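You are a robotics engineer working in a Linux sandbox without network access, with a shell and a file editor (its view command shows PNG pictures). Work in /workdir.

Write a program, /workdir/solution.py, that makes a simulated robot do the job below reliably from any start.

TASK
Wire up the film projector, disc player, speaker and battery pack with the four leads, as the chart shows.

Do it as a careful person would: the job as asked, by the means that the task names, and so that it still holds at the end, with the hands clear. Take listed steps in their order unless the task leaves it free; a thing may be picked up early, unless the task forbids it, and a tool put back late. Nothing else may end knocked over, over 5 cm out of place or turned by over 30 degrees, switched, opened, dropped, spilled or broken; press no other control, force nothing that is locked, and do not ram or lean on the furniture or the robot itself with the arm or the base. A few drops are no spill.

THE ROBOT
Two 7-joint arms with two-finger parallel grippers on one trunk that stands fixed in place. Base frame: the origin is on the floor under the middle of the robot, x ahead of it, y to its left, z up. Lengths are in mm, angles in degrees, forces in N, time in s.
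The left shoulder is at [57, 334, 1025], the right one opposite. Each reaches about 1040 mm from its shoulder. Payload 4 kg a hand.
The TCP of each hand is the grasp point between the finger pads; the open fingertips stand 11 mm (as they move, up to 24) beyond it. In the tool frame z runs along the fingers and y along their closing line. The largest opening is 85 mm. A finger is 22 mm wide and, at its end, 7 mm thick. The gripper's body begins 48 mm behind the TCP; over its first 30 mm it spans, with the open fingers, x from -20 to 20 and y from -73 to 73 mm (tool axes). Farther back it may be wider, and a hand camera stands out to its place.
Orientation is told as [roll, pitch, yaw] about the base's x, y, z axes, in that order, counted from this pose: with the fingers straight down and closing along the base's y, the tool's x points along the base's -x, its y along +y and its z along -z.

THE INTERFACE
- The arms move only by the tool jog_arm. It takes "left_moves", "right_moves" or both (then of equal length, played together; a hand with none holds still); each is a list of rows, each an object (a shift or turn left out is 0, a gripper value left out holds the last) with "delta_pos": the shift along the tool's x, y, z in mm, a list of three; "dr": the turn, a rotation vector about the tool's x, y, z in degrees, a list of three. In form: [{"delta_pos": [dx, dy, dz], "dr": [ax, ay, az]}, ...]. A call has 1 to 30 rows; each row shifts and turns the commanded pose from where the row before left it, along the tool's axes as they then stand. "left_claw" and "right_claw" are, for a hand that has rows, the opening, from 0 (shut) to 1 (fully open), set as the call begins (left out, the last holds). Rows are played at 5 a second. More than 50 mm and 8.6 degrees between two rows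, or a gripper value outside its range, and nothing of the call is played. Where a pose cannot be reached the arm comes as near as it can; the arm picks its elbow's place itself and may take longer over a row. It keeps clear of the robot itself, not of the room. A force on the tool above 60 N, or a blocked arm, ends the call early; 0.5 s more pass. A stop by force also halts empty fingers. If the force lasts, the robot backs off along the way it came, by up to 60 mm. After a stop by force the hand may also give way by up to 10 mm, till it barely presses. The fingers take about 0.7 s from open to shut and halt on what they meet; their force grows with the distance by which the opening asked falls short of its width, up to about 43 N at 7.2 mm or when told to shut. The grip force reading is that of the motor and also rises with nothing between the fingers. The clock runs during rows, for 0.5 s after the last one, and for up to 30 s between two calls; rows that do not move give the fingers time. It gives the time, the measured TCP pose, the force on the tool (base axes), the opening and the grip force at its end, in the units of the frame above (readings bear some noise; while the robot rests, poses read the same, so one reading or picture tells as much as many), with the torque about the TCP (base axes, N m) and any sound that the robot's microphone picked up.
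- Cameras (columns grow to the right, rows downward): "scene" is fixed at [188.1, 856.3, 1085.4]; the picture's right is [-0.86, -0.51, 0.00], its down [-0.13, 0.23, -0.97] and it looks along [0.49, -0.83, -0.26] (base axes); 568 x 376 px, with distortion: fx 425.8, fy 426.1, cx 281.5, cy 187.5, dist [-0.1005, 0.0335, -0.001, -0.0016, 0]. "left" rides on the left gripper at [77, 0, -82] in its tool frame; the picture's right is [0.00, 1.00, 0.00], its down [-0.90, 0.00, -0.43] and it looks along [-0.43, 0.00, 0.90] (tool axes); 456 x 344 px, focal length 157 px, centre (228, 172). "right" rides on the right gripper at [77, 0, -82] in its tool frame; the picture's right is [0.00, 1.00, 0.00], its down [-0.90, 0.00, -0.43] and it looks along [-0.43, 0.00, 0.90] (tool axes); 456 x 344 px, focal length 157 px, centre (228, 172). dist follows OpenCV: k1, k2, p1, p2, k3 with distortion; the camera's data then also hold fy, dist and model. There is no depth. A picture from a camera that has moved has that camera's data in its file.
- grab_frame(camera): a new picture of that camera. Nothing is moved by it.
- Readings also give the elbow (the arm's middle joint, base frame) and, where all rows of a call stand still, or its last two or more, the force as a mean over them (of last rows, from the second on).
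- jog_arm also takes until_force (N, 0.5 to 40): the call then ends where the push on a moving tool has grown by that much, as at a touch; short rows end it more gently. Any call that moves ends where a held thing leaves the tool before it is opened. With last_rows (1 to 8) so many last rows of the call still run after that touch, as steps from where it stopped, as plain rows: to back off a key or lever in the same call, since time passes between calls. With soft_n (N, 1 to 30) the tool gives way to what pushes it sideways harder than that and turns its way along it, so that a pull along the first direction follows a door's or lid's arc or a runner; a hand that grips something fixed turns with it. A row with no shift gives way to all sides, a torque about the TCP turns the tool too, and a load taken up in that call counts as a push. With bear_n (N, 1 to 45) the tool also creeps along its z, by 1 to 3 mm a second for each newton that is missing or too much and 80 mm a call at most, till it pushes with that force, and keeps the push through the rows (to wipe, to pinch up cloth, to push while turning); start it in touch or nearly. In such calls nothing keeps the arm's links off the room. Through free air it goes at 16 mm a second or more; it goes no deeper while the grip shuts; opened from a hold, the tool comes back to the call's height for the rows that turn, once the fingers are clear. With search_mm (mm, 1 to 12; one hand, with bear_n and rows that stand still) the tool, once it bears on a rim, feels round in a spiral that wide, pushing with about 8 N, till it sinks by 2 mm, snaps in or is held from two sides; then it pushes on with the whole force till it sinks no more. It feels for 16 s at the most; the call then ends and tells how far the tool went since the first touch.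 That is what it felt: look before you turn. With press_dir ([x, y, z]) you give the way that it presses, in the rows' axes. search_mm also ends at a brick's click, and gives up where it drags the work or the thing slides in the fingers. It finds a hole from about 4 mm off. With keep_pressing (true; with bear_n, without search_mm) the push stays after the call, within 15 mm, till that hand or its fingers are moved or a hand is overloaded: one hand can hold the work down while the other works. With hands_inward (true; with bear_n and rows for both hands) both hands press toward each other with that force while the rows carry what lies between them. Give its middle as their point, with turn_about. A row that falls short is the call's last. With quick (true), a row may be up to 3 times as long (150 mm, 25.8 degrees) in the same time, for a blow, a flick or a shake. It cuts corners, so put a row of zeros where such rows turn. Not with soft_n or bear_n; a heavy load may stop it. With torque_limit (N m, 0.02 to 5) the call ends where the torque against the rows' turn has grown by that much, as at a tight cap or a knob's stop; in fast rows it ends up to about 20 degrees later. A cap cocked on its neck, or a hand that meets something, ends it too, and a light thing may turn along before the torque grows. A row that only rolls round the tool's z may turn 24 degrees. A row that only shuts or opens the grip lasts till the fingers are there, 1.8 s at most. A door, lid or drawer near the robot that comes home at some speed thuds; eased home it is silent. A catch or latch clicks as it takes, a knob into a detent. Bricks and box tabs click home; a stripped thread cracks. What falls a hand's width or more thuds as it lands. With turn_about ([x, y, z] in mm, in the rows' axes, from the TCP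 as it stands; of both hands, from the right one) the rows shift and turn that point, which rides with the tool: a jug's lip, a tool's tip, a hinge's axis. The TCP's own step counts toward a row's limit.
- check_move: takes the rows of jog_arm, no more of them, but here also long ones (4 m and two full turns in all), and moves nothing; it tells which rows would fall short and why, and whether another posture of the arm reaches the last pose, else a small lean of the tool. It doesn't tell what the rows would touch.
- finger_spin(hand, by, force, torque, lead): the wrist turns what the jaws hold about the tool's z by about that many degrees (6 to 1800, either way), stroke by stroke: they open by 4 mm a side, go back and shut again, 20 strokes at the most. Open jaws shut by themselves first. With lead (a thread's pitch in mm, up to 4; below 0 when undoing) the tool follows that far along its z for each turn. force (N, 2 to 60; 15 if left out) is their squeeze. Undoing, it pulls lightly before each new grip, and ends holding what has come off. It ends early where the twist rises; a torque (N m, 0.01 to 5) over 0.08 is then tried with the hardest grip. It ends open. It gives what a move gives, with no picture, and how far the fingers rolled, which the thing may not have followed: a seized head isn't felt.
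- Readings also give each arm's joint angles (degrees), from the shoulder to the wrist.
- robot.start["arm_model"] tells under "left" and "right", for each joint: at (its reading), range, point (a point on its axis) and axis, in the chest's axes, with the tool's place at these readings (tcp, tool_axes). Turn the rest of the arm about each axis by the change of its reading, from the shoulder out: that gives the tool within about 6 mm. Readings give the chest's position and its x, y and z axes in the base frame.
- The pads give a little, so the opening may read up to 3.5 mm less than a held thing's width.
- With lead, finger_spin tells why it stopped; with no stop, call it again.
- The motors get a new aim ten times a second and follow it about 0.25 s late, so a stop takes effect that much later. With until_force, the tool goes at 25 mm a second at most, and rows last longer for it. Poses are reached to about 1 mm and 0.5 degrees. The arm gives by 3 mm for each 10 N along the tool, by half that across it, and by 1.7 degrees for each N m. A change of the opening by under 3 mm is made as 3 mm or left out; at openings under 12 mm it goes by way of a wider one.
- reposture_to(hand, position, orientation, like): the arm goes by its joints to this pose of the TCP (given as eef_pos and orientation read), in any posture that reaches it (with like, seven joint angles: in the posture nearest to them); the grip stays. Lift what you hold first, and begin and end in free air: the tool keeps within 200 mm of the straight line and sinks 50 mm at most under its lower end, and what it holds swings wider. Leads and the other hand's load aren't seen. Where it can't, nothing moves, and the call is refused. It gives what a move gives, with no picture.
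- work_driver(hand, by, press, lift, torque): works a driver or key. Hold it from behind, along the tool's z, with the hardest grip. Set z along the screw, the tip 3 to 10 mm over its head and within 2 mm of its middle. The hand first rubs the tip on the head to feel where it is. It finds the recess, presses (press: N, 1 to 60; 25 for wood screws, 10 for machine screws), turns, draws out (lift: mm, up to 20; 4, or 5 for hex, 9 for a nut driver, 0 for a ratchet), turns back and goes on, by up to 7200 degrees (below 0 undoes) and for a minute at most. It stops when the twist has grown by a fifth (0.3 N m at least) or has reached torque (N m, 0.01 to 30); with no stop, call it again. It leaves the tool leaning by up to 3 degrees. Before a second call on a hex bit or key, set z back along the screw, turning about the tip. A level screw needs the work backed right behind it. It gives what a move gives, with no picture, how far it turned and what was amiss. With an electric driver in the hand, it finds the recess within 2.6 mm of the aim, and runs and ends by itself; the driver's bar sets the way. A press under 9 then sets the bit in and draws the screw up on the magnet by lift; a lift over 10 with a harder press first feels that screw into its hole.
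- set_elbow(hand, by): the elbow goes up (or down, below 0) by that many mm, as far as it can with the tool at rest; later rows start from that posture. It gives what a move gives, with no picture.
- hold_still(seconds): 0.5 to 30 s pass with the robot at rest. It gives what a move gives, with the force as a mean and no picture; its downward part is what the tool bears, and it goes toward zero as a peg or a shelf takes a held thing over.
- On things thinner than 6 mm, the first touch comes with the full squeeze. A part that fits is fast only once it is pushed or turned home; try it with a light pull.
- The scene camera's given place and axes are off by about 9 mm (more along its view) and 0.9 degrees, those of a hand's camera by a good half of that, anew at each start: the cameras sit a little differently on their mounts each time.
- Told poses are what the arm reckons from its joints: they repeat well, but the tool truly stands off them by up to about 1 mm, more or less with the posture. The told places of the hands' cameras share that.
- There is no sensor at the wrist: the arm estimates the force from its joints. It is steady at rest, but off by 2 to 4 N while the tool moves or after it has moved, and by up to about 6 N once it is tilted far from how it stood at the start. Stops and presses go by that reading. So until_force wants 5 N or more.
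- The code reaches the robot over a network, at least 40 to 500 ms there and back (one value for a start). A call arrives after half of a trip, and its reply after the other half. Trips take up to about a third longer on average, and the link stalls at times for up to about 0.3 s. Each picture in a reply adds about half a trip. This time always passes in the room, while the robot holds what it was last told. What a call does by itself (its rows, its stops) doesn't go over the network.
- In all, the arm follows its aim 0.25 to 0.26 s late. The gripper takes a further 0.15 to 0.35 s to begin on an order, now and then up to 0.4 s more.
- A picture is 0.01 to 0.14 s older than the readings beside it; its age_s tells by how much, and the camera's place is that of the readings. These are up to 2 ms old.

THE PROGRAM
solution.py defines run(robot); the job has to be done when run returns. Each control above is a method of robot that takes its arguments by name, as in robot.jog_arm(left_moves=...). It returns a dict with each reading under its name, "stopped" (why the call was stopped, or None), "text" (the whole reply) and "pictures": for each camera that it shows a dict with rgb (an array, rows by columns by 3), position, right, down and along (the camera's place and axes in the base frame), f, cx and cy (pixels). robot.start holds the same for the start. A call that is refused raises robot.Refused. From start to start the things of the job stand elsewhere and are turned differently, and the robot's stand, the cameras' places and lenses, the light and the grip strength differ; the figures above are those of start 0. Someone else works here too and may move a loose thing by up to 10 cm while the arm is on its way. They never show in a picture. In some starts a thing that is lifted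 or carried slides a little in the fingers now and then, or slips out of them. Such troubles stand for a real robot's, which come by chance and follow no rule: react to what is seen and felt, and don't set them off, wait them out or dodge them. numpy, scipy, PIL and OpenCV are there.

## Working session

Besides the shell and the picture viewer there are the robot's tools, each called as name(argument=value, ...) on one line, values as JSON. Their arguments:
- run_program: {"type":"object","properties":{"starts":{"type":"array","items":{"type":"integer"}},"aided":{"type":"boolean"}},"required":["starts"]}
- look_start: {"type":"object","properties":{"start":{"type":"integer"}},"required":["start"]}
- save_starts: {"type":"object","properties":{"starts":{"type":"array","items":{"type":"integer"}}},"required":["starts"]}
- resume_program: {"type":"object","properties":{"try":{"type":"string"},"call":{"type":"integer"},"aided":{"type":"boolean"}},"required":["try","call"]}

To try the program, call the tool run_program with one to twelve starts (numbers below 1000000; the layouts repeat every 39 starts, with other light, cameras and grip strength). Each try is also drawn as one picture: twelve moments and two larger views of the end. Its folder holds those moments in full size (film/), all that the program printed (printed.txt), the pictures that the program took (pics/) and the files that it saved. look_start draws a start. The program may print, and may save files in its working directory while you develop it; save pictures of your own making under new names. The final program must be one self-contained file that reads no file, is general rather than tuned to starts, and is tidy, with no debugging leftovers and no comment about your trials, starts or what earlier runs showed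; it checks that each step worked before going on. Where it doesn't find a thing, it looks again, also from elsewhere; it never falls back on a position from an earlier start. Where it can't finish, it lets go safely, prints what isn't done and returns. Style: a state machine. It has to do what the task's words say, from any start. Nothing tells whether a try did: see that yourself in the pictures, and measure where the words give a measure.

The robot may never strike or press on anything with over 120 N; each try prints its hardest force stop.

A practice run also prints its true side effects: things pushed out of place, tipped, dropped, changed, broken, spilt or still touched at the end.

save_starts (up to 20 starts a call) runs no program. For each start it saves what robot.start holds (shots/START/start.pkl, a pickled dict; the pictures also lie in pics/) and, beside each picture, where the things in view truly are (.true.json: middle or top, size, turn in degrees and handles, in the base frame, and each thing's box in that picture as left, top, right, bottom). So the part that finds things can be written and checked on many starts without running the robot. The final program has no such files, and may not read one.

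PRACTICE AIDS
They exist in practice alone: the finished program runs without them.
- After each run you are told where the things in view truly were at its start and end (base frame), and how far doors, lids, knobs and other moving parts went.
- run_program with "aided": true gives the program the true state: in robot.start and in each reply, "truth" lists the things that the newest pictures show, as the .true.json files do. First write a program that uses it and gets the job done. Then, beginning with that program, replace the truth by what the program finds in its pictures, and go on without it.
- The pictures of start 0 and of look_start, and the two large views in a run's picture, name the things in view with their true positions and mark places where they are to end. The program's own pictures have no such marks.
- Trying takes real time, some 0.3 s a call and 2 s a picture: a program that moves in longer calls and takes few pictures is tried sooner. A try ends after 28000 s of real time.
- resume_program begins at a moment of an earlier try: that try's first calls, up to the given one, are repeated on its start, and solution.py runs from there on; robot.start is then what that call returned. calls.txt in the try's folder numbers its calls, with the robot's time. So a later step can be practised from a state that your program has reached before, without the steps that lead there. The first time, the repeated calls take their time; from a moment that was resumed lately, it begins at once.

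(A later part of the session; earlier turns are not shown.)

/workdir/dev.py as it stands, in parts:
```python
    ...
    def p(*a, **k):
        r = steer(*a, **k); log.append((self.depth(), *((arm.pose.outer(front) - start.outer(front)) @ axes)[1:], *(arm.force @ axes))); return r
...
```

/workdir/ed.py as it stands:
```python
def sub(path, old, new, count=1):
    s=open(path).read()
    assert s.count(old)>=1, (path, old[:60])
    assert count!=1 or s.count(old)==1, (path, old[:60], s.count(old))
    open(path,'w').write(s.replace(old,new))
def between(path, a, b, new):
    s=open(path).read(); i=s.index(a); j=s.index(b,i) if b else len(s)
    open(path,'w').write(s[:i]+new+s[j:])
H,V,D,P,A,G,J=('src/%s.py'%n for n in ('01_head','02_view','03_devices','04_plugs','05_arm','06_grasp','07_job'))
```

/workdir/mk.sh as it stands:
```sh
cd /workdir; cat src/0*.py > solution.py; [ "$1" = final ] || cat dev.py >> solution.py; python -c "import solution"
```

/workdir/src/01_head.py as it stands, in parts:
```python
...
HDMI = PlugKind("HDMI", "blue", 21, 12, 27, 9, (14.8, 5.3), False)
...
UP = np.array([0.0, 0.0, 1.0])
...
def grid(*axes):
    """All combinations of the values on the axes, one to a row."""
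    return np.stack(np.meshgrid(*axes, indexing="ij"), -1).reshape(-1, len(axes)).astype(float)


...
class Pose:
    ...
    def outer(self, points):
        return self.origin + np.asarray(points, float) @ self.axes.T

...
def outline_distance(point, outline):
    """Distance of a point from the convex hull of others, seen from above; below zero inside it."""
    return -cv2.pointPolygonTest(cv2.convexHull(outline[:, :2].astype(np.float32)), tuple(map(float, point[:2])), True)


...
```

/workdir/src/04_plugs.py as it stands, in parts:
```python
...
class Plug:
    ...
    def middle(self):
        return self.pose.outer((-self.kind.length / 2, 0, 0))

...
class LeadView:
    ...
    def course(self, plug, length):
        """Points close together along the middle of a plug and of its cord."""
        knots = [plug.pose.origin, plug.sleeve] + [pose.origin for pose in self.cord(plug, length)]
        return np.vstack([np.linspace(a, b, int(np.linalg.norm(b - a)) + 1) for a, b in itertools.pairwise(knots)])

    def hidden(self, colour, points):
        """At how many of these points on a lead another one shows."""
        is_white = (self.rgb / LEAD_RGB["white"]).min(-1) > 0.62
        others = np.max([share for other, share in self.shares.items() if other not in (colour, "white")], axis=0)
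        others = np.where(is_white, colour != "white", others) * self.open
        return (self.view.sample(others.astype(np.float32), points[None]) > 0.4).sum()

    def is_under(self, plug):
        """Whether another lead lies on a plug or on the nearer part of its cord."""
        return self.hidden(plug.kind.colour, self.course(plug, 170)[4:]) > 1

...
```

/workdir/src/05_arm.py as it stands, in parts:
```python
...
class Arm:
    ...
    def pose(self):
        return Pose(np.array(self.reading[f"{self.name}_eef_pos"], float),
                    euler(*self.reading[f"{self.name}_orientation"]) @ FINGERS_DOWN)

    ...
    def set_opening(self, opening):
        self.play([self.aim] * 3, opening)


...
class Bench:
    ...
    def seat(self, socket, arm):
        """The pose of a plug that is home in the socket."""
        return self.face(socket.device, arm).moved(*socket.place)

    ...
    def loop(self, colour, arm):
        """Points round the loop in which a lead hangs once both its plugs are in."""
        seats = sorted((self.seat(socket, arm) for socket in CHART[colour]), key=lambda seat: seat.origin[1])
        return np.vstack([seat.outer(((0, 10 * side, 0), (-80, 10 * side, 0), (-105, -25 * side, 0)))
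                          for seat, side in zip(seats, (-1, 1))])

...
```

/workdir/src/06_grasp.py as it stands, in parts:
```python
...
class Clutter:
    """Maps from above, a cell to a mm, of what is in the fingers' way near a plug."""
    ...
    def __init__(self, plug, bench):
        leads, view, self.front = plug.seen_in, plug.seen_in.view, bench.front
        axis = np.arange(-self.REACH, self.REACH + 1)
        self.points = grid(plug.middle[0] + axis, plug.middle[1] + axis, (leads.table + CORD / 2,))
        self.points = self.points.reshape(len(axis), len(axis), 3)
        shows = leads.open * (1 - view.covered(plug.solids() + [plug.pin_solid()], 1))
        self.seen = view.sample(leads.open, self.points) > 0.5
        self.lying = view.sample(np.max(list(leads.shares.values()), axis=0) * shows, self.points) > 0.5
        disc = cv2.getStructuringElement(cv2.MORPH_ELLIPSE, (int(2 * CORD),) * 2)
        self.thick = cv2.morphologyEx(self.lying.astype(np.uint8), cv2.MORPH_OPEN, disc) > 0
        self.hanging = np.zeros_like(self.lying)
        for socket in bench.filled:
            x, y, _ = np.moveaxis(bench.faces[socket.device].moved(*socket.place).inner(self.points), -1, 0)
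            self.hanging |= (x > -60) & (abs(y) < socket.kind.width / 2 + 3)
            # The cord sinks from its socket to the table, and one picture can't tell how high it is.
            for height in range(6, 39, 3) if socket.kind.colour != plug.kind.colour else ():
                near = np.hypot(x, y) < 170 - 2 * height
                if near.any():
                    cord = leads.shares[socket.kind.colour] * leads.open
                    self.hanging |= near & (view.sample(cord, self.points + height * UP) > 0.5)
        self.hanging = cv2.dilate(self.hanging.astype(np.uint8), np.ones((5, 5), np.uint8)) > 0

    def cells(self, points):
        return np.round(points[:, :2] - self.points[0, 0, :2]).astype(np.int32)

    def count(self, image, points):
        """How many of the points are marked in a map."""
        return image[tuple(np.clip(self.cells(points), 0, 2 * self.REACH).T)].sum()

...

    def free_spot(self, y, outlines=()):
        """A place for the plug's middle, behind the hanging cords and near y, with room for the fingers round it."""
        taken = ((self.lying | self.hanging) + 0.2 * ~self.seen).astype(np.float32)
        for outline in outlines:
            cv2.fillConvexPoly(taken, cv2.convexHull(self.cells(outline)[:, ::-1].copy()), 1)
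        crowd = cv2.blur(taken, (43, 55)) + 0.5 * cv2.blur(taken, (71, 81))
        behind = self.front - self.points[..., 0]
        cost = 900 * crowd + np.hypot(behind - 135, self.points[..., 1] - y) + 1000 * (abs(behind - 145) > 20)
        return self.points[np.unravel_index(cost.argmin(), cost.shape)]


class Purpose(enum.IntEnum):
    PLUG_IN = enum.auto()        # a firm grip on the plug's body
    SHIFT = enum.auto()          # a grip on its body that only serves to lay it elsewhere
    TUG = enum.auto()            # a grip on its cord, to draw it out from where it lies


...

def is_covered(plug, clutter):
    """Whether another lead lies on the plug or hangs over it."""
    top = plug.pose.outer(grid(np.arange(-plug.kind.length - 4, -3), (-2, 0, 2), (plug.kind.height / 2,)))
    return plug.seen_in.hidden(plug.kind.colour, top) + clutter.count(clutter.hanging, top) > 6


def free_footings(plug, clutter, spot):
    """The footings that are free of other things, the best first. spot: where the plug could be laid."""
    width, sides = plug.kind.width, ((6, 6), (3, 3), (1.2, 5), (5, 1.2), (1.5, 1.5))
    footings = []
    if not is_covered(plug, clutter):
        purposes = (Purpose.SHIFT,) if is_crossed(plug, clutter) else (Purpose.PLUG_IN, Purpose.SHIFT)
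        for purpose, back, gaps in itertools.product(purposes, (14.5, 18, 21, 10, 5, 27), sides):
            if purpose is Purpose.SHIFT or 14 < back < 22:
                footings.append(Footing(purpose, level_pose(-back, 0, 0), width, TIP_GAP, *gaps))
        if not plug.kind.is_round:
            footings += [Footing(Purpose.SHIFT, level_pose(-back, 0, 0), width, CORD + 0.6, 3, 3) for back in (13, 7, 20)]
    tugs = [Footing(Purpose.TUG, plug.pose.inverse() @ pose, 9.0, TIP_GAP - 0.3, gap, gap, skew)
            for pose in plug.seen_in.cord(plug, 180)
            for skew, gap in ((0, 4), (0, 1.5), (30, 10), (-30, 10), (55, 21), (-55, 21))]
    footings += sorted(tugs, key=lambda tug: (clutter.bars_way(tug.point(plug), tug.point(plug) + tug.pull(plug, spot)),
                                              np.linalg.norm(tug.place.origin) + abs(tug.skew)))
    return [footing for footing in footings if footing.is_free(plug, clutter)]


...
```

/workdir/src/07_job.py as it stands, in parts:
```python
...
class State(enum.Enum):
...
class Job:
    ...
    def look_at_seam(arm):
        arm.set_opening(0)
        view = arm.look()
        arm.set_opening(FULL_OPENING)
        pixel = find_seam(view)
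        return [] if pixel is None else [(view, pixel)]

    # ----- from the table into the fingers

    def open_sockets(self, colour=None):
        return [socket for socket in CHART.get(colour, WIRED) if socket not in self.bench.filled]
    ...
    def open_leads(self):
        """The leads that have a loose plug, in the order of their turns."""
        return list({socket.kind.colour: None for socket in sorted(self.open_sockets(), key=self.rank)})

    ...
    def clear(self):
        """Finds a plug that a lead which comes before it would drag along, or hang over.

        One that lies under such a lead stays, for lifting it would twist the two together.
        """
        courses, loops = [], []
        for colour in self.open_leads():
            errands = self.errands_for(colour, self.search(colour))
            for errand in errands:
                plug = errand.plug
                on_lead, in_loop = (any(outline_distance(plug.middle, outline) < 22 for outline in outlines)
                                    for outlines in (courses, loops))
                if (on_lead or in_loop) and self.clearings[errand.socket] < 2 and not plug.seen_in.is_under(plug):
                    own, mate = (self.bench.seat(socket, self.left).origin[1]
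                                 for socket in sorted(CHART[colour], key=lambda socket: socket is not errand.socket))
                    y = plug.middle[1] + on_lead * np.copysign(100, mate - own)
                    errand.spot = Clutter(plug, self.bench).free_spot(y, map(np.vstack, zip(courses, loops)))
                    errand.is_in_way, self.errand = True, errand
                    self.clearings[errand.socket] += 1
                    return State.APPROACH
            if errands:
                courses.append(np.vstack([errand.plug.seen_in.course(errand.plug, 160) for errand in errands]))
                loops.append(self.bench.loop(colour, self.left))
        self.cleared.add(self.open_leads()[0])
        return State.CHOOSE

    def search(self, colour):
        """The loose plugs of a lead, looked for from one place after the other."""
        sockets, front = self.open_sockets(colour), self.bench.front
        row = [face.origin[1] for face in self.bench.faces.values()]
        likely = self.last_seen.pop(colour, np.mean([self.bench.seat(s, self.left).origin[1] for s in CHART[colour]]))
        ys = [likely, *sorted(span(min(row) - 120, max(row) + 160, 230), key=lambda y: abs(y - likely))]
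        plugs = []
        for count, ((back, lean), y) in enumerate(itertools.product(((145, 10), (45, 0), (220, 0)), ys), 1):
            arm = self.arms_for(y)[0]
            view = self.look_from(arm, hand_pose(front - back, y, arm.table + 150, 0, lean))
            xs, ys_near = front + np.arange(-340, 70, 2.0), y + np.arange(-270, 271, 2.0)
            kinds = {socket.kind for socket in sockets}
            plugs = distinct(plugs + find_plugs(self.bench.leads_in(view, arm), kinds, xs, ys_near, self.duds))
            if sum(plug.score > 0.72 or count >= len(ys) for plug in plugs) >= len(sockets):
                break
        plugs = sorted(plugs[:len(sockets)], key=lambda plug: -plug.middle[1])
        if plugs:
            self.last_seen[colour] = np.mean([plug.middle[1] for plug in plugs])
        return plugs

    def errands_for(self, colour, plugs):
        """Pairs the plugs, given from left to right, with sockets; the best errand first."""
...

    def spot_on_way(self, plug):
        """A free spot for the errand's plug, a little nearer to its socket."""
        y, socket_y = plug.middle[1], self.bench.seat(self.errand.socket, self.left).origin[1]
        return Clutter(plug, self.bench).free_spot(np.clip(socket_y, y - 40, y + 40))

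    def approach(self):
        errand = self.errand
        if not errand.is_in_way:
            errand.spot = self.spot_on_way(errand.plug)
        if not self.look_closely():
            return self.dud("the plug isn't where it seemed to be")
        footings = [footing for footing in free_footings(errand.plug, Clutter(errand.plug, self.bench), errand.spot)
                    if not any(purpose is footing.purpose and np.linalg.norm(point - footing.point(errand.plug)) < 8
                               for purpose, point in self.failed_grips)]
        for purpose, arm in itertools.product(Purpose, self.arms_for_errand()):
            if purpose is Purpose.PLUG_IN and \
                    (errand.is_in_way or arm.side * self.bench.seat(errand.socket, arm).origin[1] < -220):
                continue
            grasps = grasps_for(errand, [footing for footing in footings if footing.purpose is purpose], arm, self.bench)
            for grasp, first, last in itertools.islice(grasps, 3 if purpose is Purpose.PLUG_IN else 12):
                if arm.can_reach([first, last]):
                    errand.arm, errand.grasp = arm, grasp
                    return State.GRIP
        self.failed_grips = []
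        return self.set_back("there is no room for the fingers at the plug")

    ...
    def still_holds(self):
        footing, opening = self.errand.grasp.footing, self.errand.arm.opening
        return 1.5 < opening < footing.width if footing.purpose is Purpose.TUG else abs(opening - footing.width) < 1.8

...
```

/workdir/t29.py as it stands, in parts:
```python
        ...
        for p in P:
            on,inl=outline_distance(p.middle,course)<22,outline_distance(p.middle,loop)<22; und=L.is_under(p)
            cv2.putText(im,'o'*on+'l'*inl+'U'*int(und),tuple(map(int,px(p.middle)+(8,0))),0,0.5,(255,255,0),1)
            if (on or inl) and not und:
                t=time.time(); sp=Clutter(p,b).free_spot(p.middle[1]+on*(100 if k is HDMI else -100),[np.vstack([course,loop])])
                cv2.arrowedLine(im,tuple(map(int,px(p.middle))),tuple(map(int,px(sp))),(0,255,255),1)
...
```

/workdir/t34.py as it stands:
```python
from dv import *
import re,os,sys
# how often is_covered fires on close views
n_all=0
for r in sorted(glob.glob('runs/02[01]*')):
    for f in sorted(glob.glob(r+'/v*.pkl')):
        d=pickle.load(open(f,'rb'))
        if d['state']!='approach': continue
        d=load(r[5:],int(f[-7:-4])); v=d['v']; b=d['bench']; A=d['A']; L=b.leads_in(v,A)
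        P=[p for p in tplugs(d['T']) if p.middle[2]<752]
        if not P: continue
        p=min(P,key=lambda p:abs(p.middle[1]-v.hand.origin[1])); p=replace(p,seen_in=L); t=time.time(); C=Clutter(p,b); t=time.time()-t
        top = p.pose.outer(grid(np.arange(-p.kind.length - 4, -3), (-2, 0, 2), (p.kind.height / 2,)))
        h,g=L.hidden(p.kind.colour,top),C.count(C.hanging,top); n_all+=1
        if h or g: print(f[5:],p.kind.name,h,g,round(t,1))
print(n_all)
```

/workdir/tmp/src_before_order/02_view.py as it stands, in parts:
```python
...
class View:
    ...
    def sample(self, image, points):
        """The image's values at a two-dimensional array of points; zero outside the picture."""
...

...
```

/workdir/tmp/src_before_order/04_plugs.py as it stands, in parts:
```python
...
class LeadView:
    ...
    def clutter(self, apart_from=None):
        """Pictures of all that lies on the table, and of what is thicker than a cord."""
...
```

View /workdir/tmp/m.png

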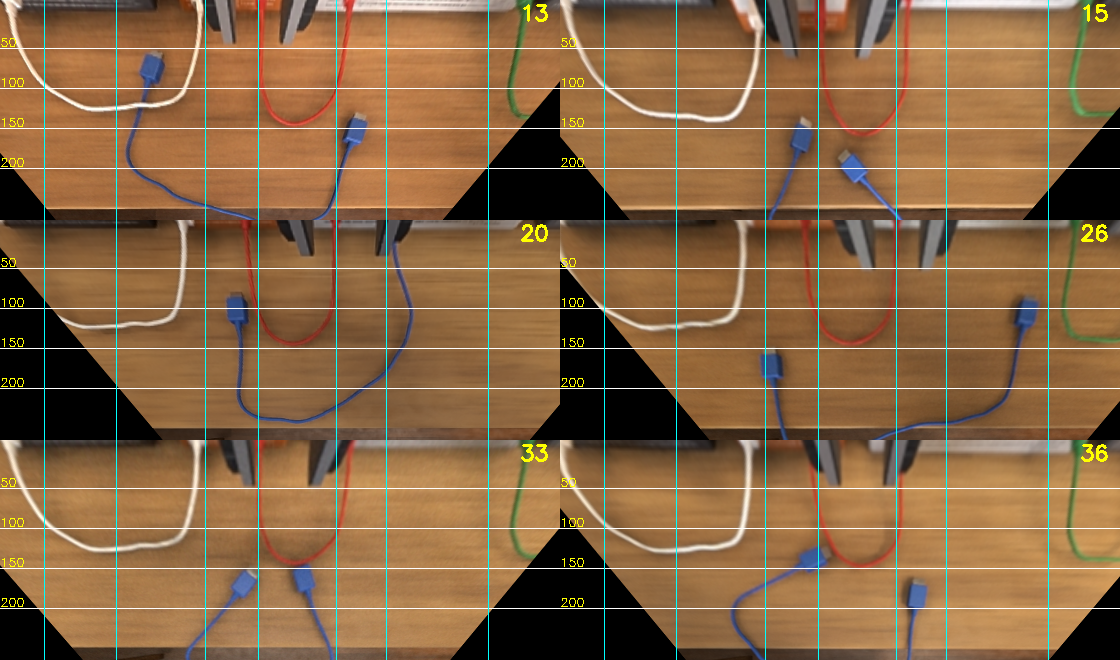

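```bash
cd /workdir && python - <<'E'
from ed import *
sub(A,'''((0, 10 * side, 0), (-80, 10 * side, 0), (-105, -25 * side, 0))''','''((0, 0, 0), (-95, -3 * side, 0), (-143, -32 * side, 0))''')
sub(G,'''                near = np.hypot(x, y) < 170 - 2 * height
                if near.any():
                    cord = leads.shares[socket.kind.colour] * leads.open
                    self.hanging |= near & (view.sample(cord, self.points + height * UP) > 0.5)
''','''                near = np.hypot(x, y) < 210 - 3 * height
                if near.any():
                    cord = leads.shares[socket.kind.colour] * shows
                    self.hanging |= near & (view.sample(cord, self.points + height * UP) > 0.5)
''')
between(G,'    def free_spot','class Purpose','''    def free_spot(self, x, y, outlines=()):
        """A place for the plug's middle near x, y, with room for the fingers round it and outside the outlines."""
        taken = ((self.lying | self.hanging) + 0.2 * ~self.seen).astype(np.float32)
        for outline in outlines:
            cv2.fillConvexPoly(taken, cv2.convexHull(self.cells(outline)[:, ::-1].copy()), 1)
        crowd = cv2.blur(taken, (43, 59)) + 0.5 * cv2.blur(taken, (71, 81))
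        cost = 900 * crowd + np.linalg.norm(self.points[..., :2] - (x, y), axis=-1)
        cost[(self.points[..., 0] > self.front - 60) | (self.points[..., 0] < self.front - 185)] += 2000
        return self.points[np.unravel_index(cost.argmin(), cost.shape)]


''')
between(G,'def is_covered','def free_footings','''def is_covered(plug, clutter):
    """Whether another lead lies on the plug, or hangs over it or its pin."""
    kind = plug.kind
    top = plug.pose.outer(grid(np.arange(-kind.length - 4, -3), (-2, 0, 2), (kind.height / 2,)))
    sides = plug.pose.outer(grid(np.arange(-kind.length, kind.pin + 1), (-kind.width / 2 - 1, kind.width / 2 + 1), (0,)))
    return plug.seen_in.hidden(kind.colour, top) > 6 or clutter.count(clutter.hanging, sides) > 3


''')
between(J,'        courses, loops = [], []','    def search(self','''        courses, loops = [], []
        for colour in self.open_leads():
            errands = self.errands_for(colour, self.search(colour))
            for errand in errands:
                plug = errand.plug
                on_lead = any(outline_distance(plug.middle, course) < plug.kind.width / 2 + 3 for course in courses)
                in_loop = any(outline_distance(point, loop) < 22 for loop in loops for point in (plug.middle, plug.pose.origin))
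                if (on_lead or in_loop) and self.clearings[errand.socket] < 2 and not plug.seen_in.is_under(plug):
                    mate = next((other for other in errands if other is not errand), None)
                    return self.move_aside(errand, mate if on_lead else None, courses + loops)
            if errands:
                courses.append(np.vstack([errand.plug.seen_in.course(errand.plug, 160) for errand in errands]))
                loops.append(self.bench.loop(colour, self.left))
        self.cleared.add(self.open_leads()[0])
        return State.CHOOSE

    def move_aside(self, errand, mate, outlines):
        """Plans to move a plug out of the outlines; given its mate, towards that, which may have to make room first."""
        apart = mate.plug.middle[1] - errand.plug.middle[1] if mate else 0.0
        if mate and abs(apart) < 150 and not self.clearings[mate.socket]:
            errand = mate
        x, y, _ = errand.plug.middle
        errand.spot = Clutter(errand.plug, self.bench).free_spot(x, y + 75 * np.sign(apart), outlines)
        errand.is_in_way, self.errand = True, errand
        self.clearings[errand.socket] += 1
        return State.APPROACH

''')
between(J,'    def spot_on_way','    def approach','''    def spot_on_way(self, plug):
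        """A free spot for the errand's plug, a little nearer to its socket, or else out from under a cord."""
        (x, y, _), clutter = plug.middle, Clutter(plug, self.bench)
        if is_covered(plug, clutter):
            return clutter.free_spot(x - 90, y)
        socket_y = self.bench.seat(self.errand.socket, self.left).origin[1]
        return clutter.free_spot(self.bench.front - 110, np.clip(socket_y, y - 60, y + 60))

''')
sub(J,'''        arm.set_opening(0)
        if not self.still_holds():
            width = arm.opening
''','''        arm.set_opening(0)
        kind = errand.plug.kind
        if not self.still_holds() and footing.purpose is not Purpose.TUG and \\
                kind.height - 1.5 < arm.opening < np.hypot(kind.width, kind.height) + 1:
            footing = replace(footing, purpose=Purpose.SHIFT, width=arm.opening)      # a twisted cord has rolled the plug
            errand.grasp = replace(errand.grasp, footing=footing)
        if not self.still_holds():
            width = arm.opening
''')
sub('t29.py',"outline_distance(p.middle,course)<22,outline_distance(p.middle,loop)<22","outline_distance(p.middle,course)<k.width/2+3,min(outline_distance(q,loop) for q in (p.middle,p.pose.origin))<22")
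sub('t29.py',"free_spot(p.middle[1]+on*(100 if k is HDMI else -100),[np.vstack([course,loop])])","free_spot(p.middle[0],p.middle[1]+on*(75 if k is HDMI else -75),[course,loop,b.loop('white',A),b.loop('green',A)] if k is HDMI else [course,loop])")
sub('t34.py',"C.count(C.hanging,top)","is_covered(p,C)")
sub('t34.py',"runs/02[01]*","runs/02[12]*")
sub('t34.py',"if h or g:","if (h or g) and '021_start15' not in f:")
E
sh mk.sh; python t34.py; python t29.py 1 2 5 12 15 16 17 18 22 26 29 31 33 0 27 30
```

```text
021_start22/v063.pkl HDMI 0 True 0.4
021_start24/v062.pkl HDMI 11 True 0.4
021_start26/v062.pkl HDMI 0 True 0.4
021_start26/v065.pkl HDMI 0 True 0.4
021_start26/v068.pkl HDMI 0 True 0.4
021_start27/v068.pkl HDMI 0 True 0.4
021_start30/v062.pkl HDMI 0 True 0.5
021_start33/v056.pkl HDMI 1 False 0.4
021_start33/v068.pkl HDMI 11 True 0.5
021_start33/v071.pkl HDMI 9 True 0.5
021_start33/v074.pkl HDMI 4 False 0.5
021_start33/v475.pkl HDMI 0 True 0.5
022_start13/v075.pkl HDMI 0 True 0.5
022_start33/v081.pkl HDMI 0 True 0.6
022_start33/v089.pkl HDMI 0 True 0.6
022_start33/v115.pkl HDMI 0 True 0.6
022_start36/v091.pkl HDMI 0 True 0.6
229
```

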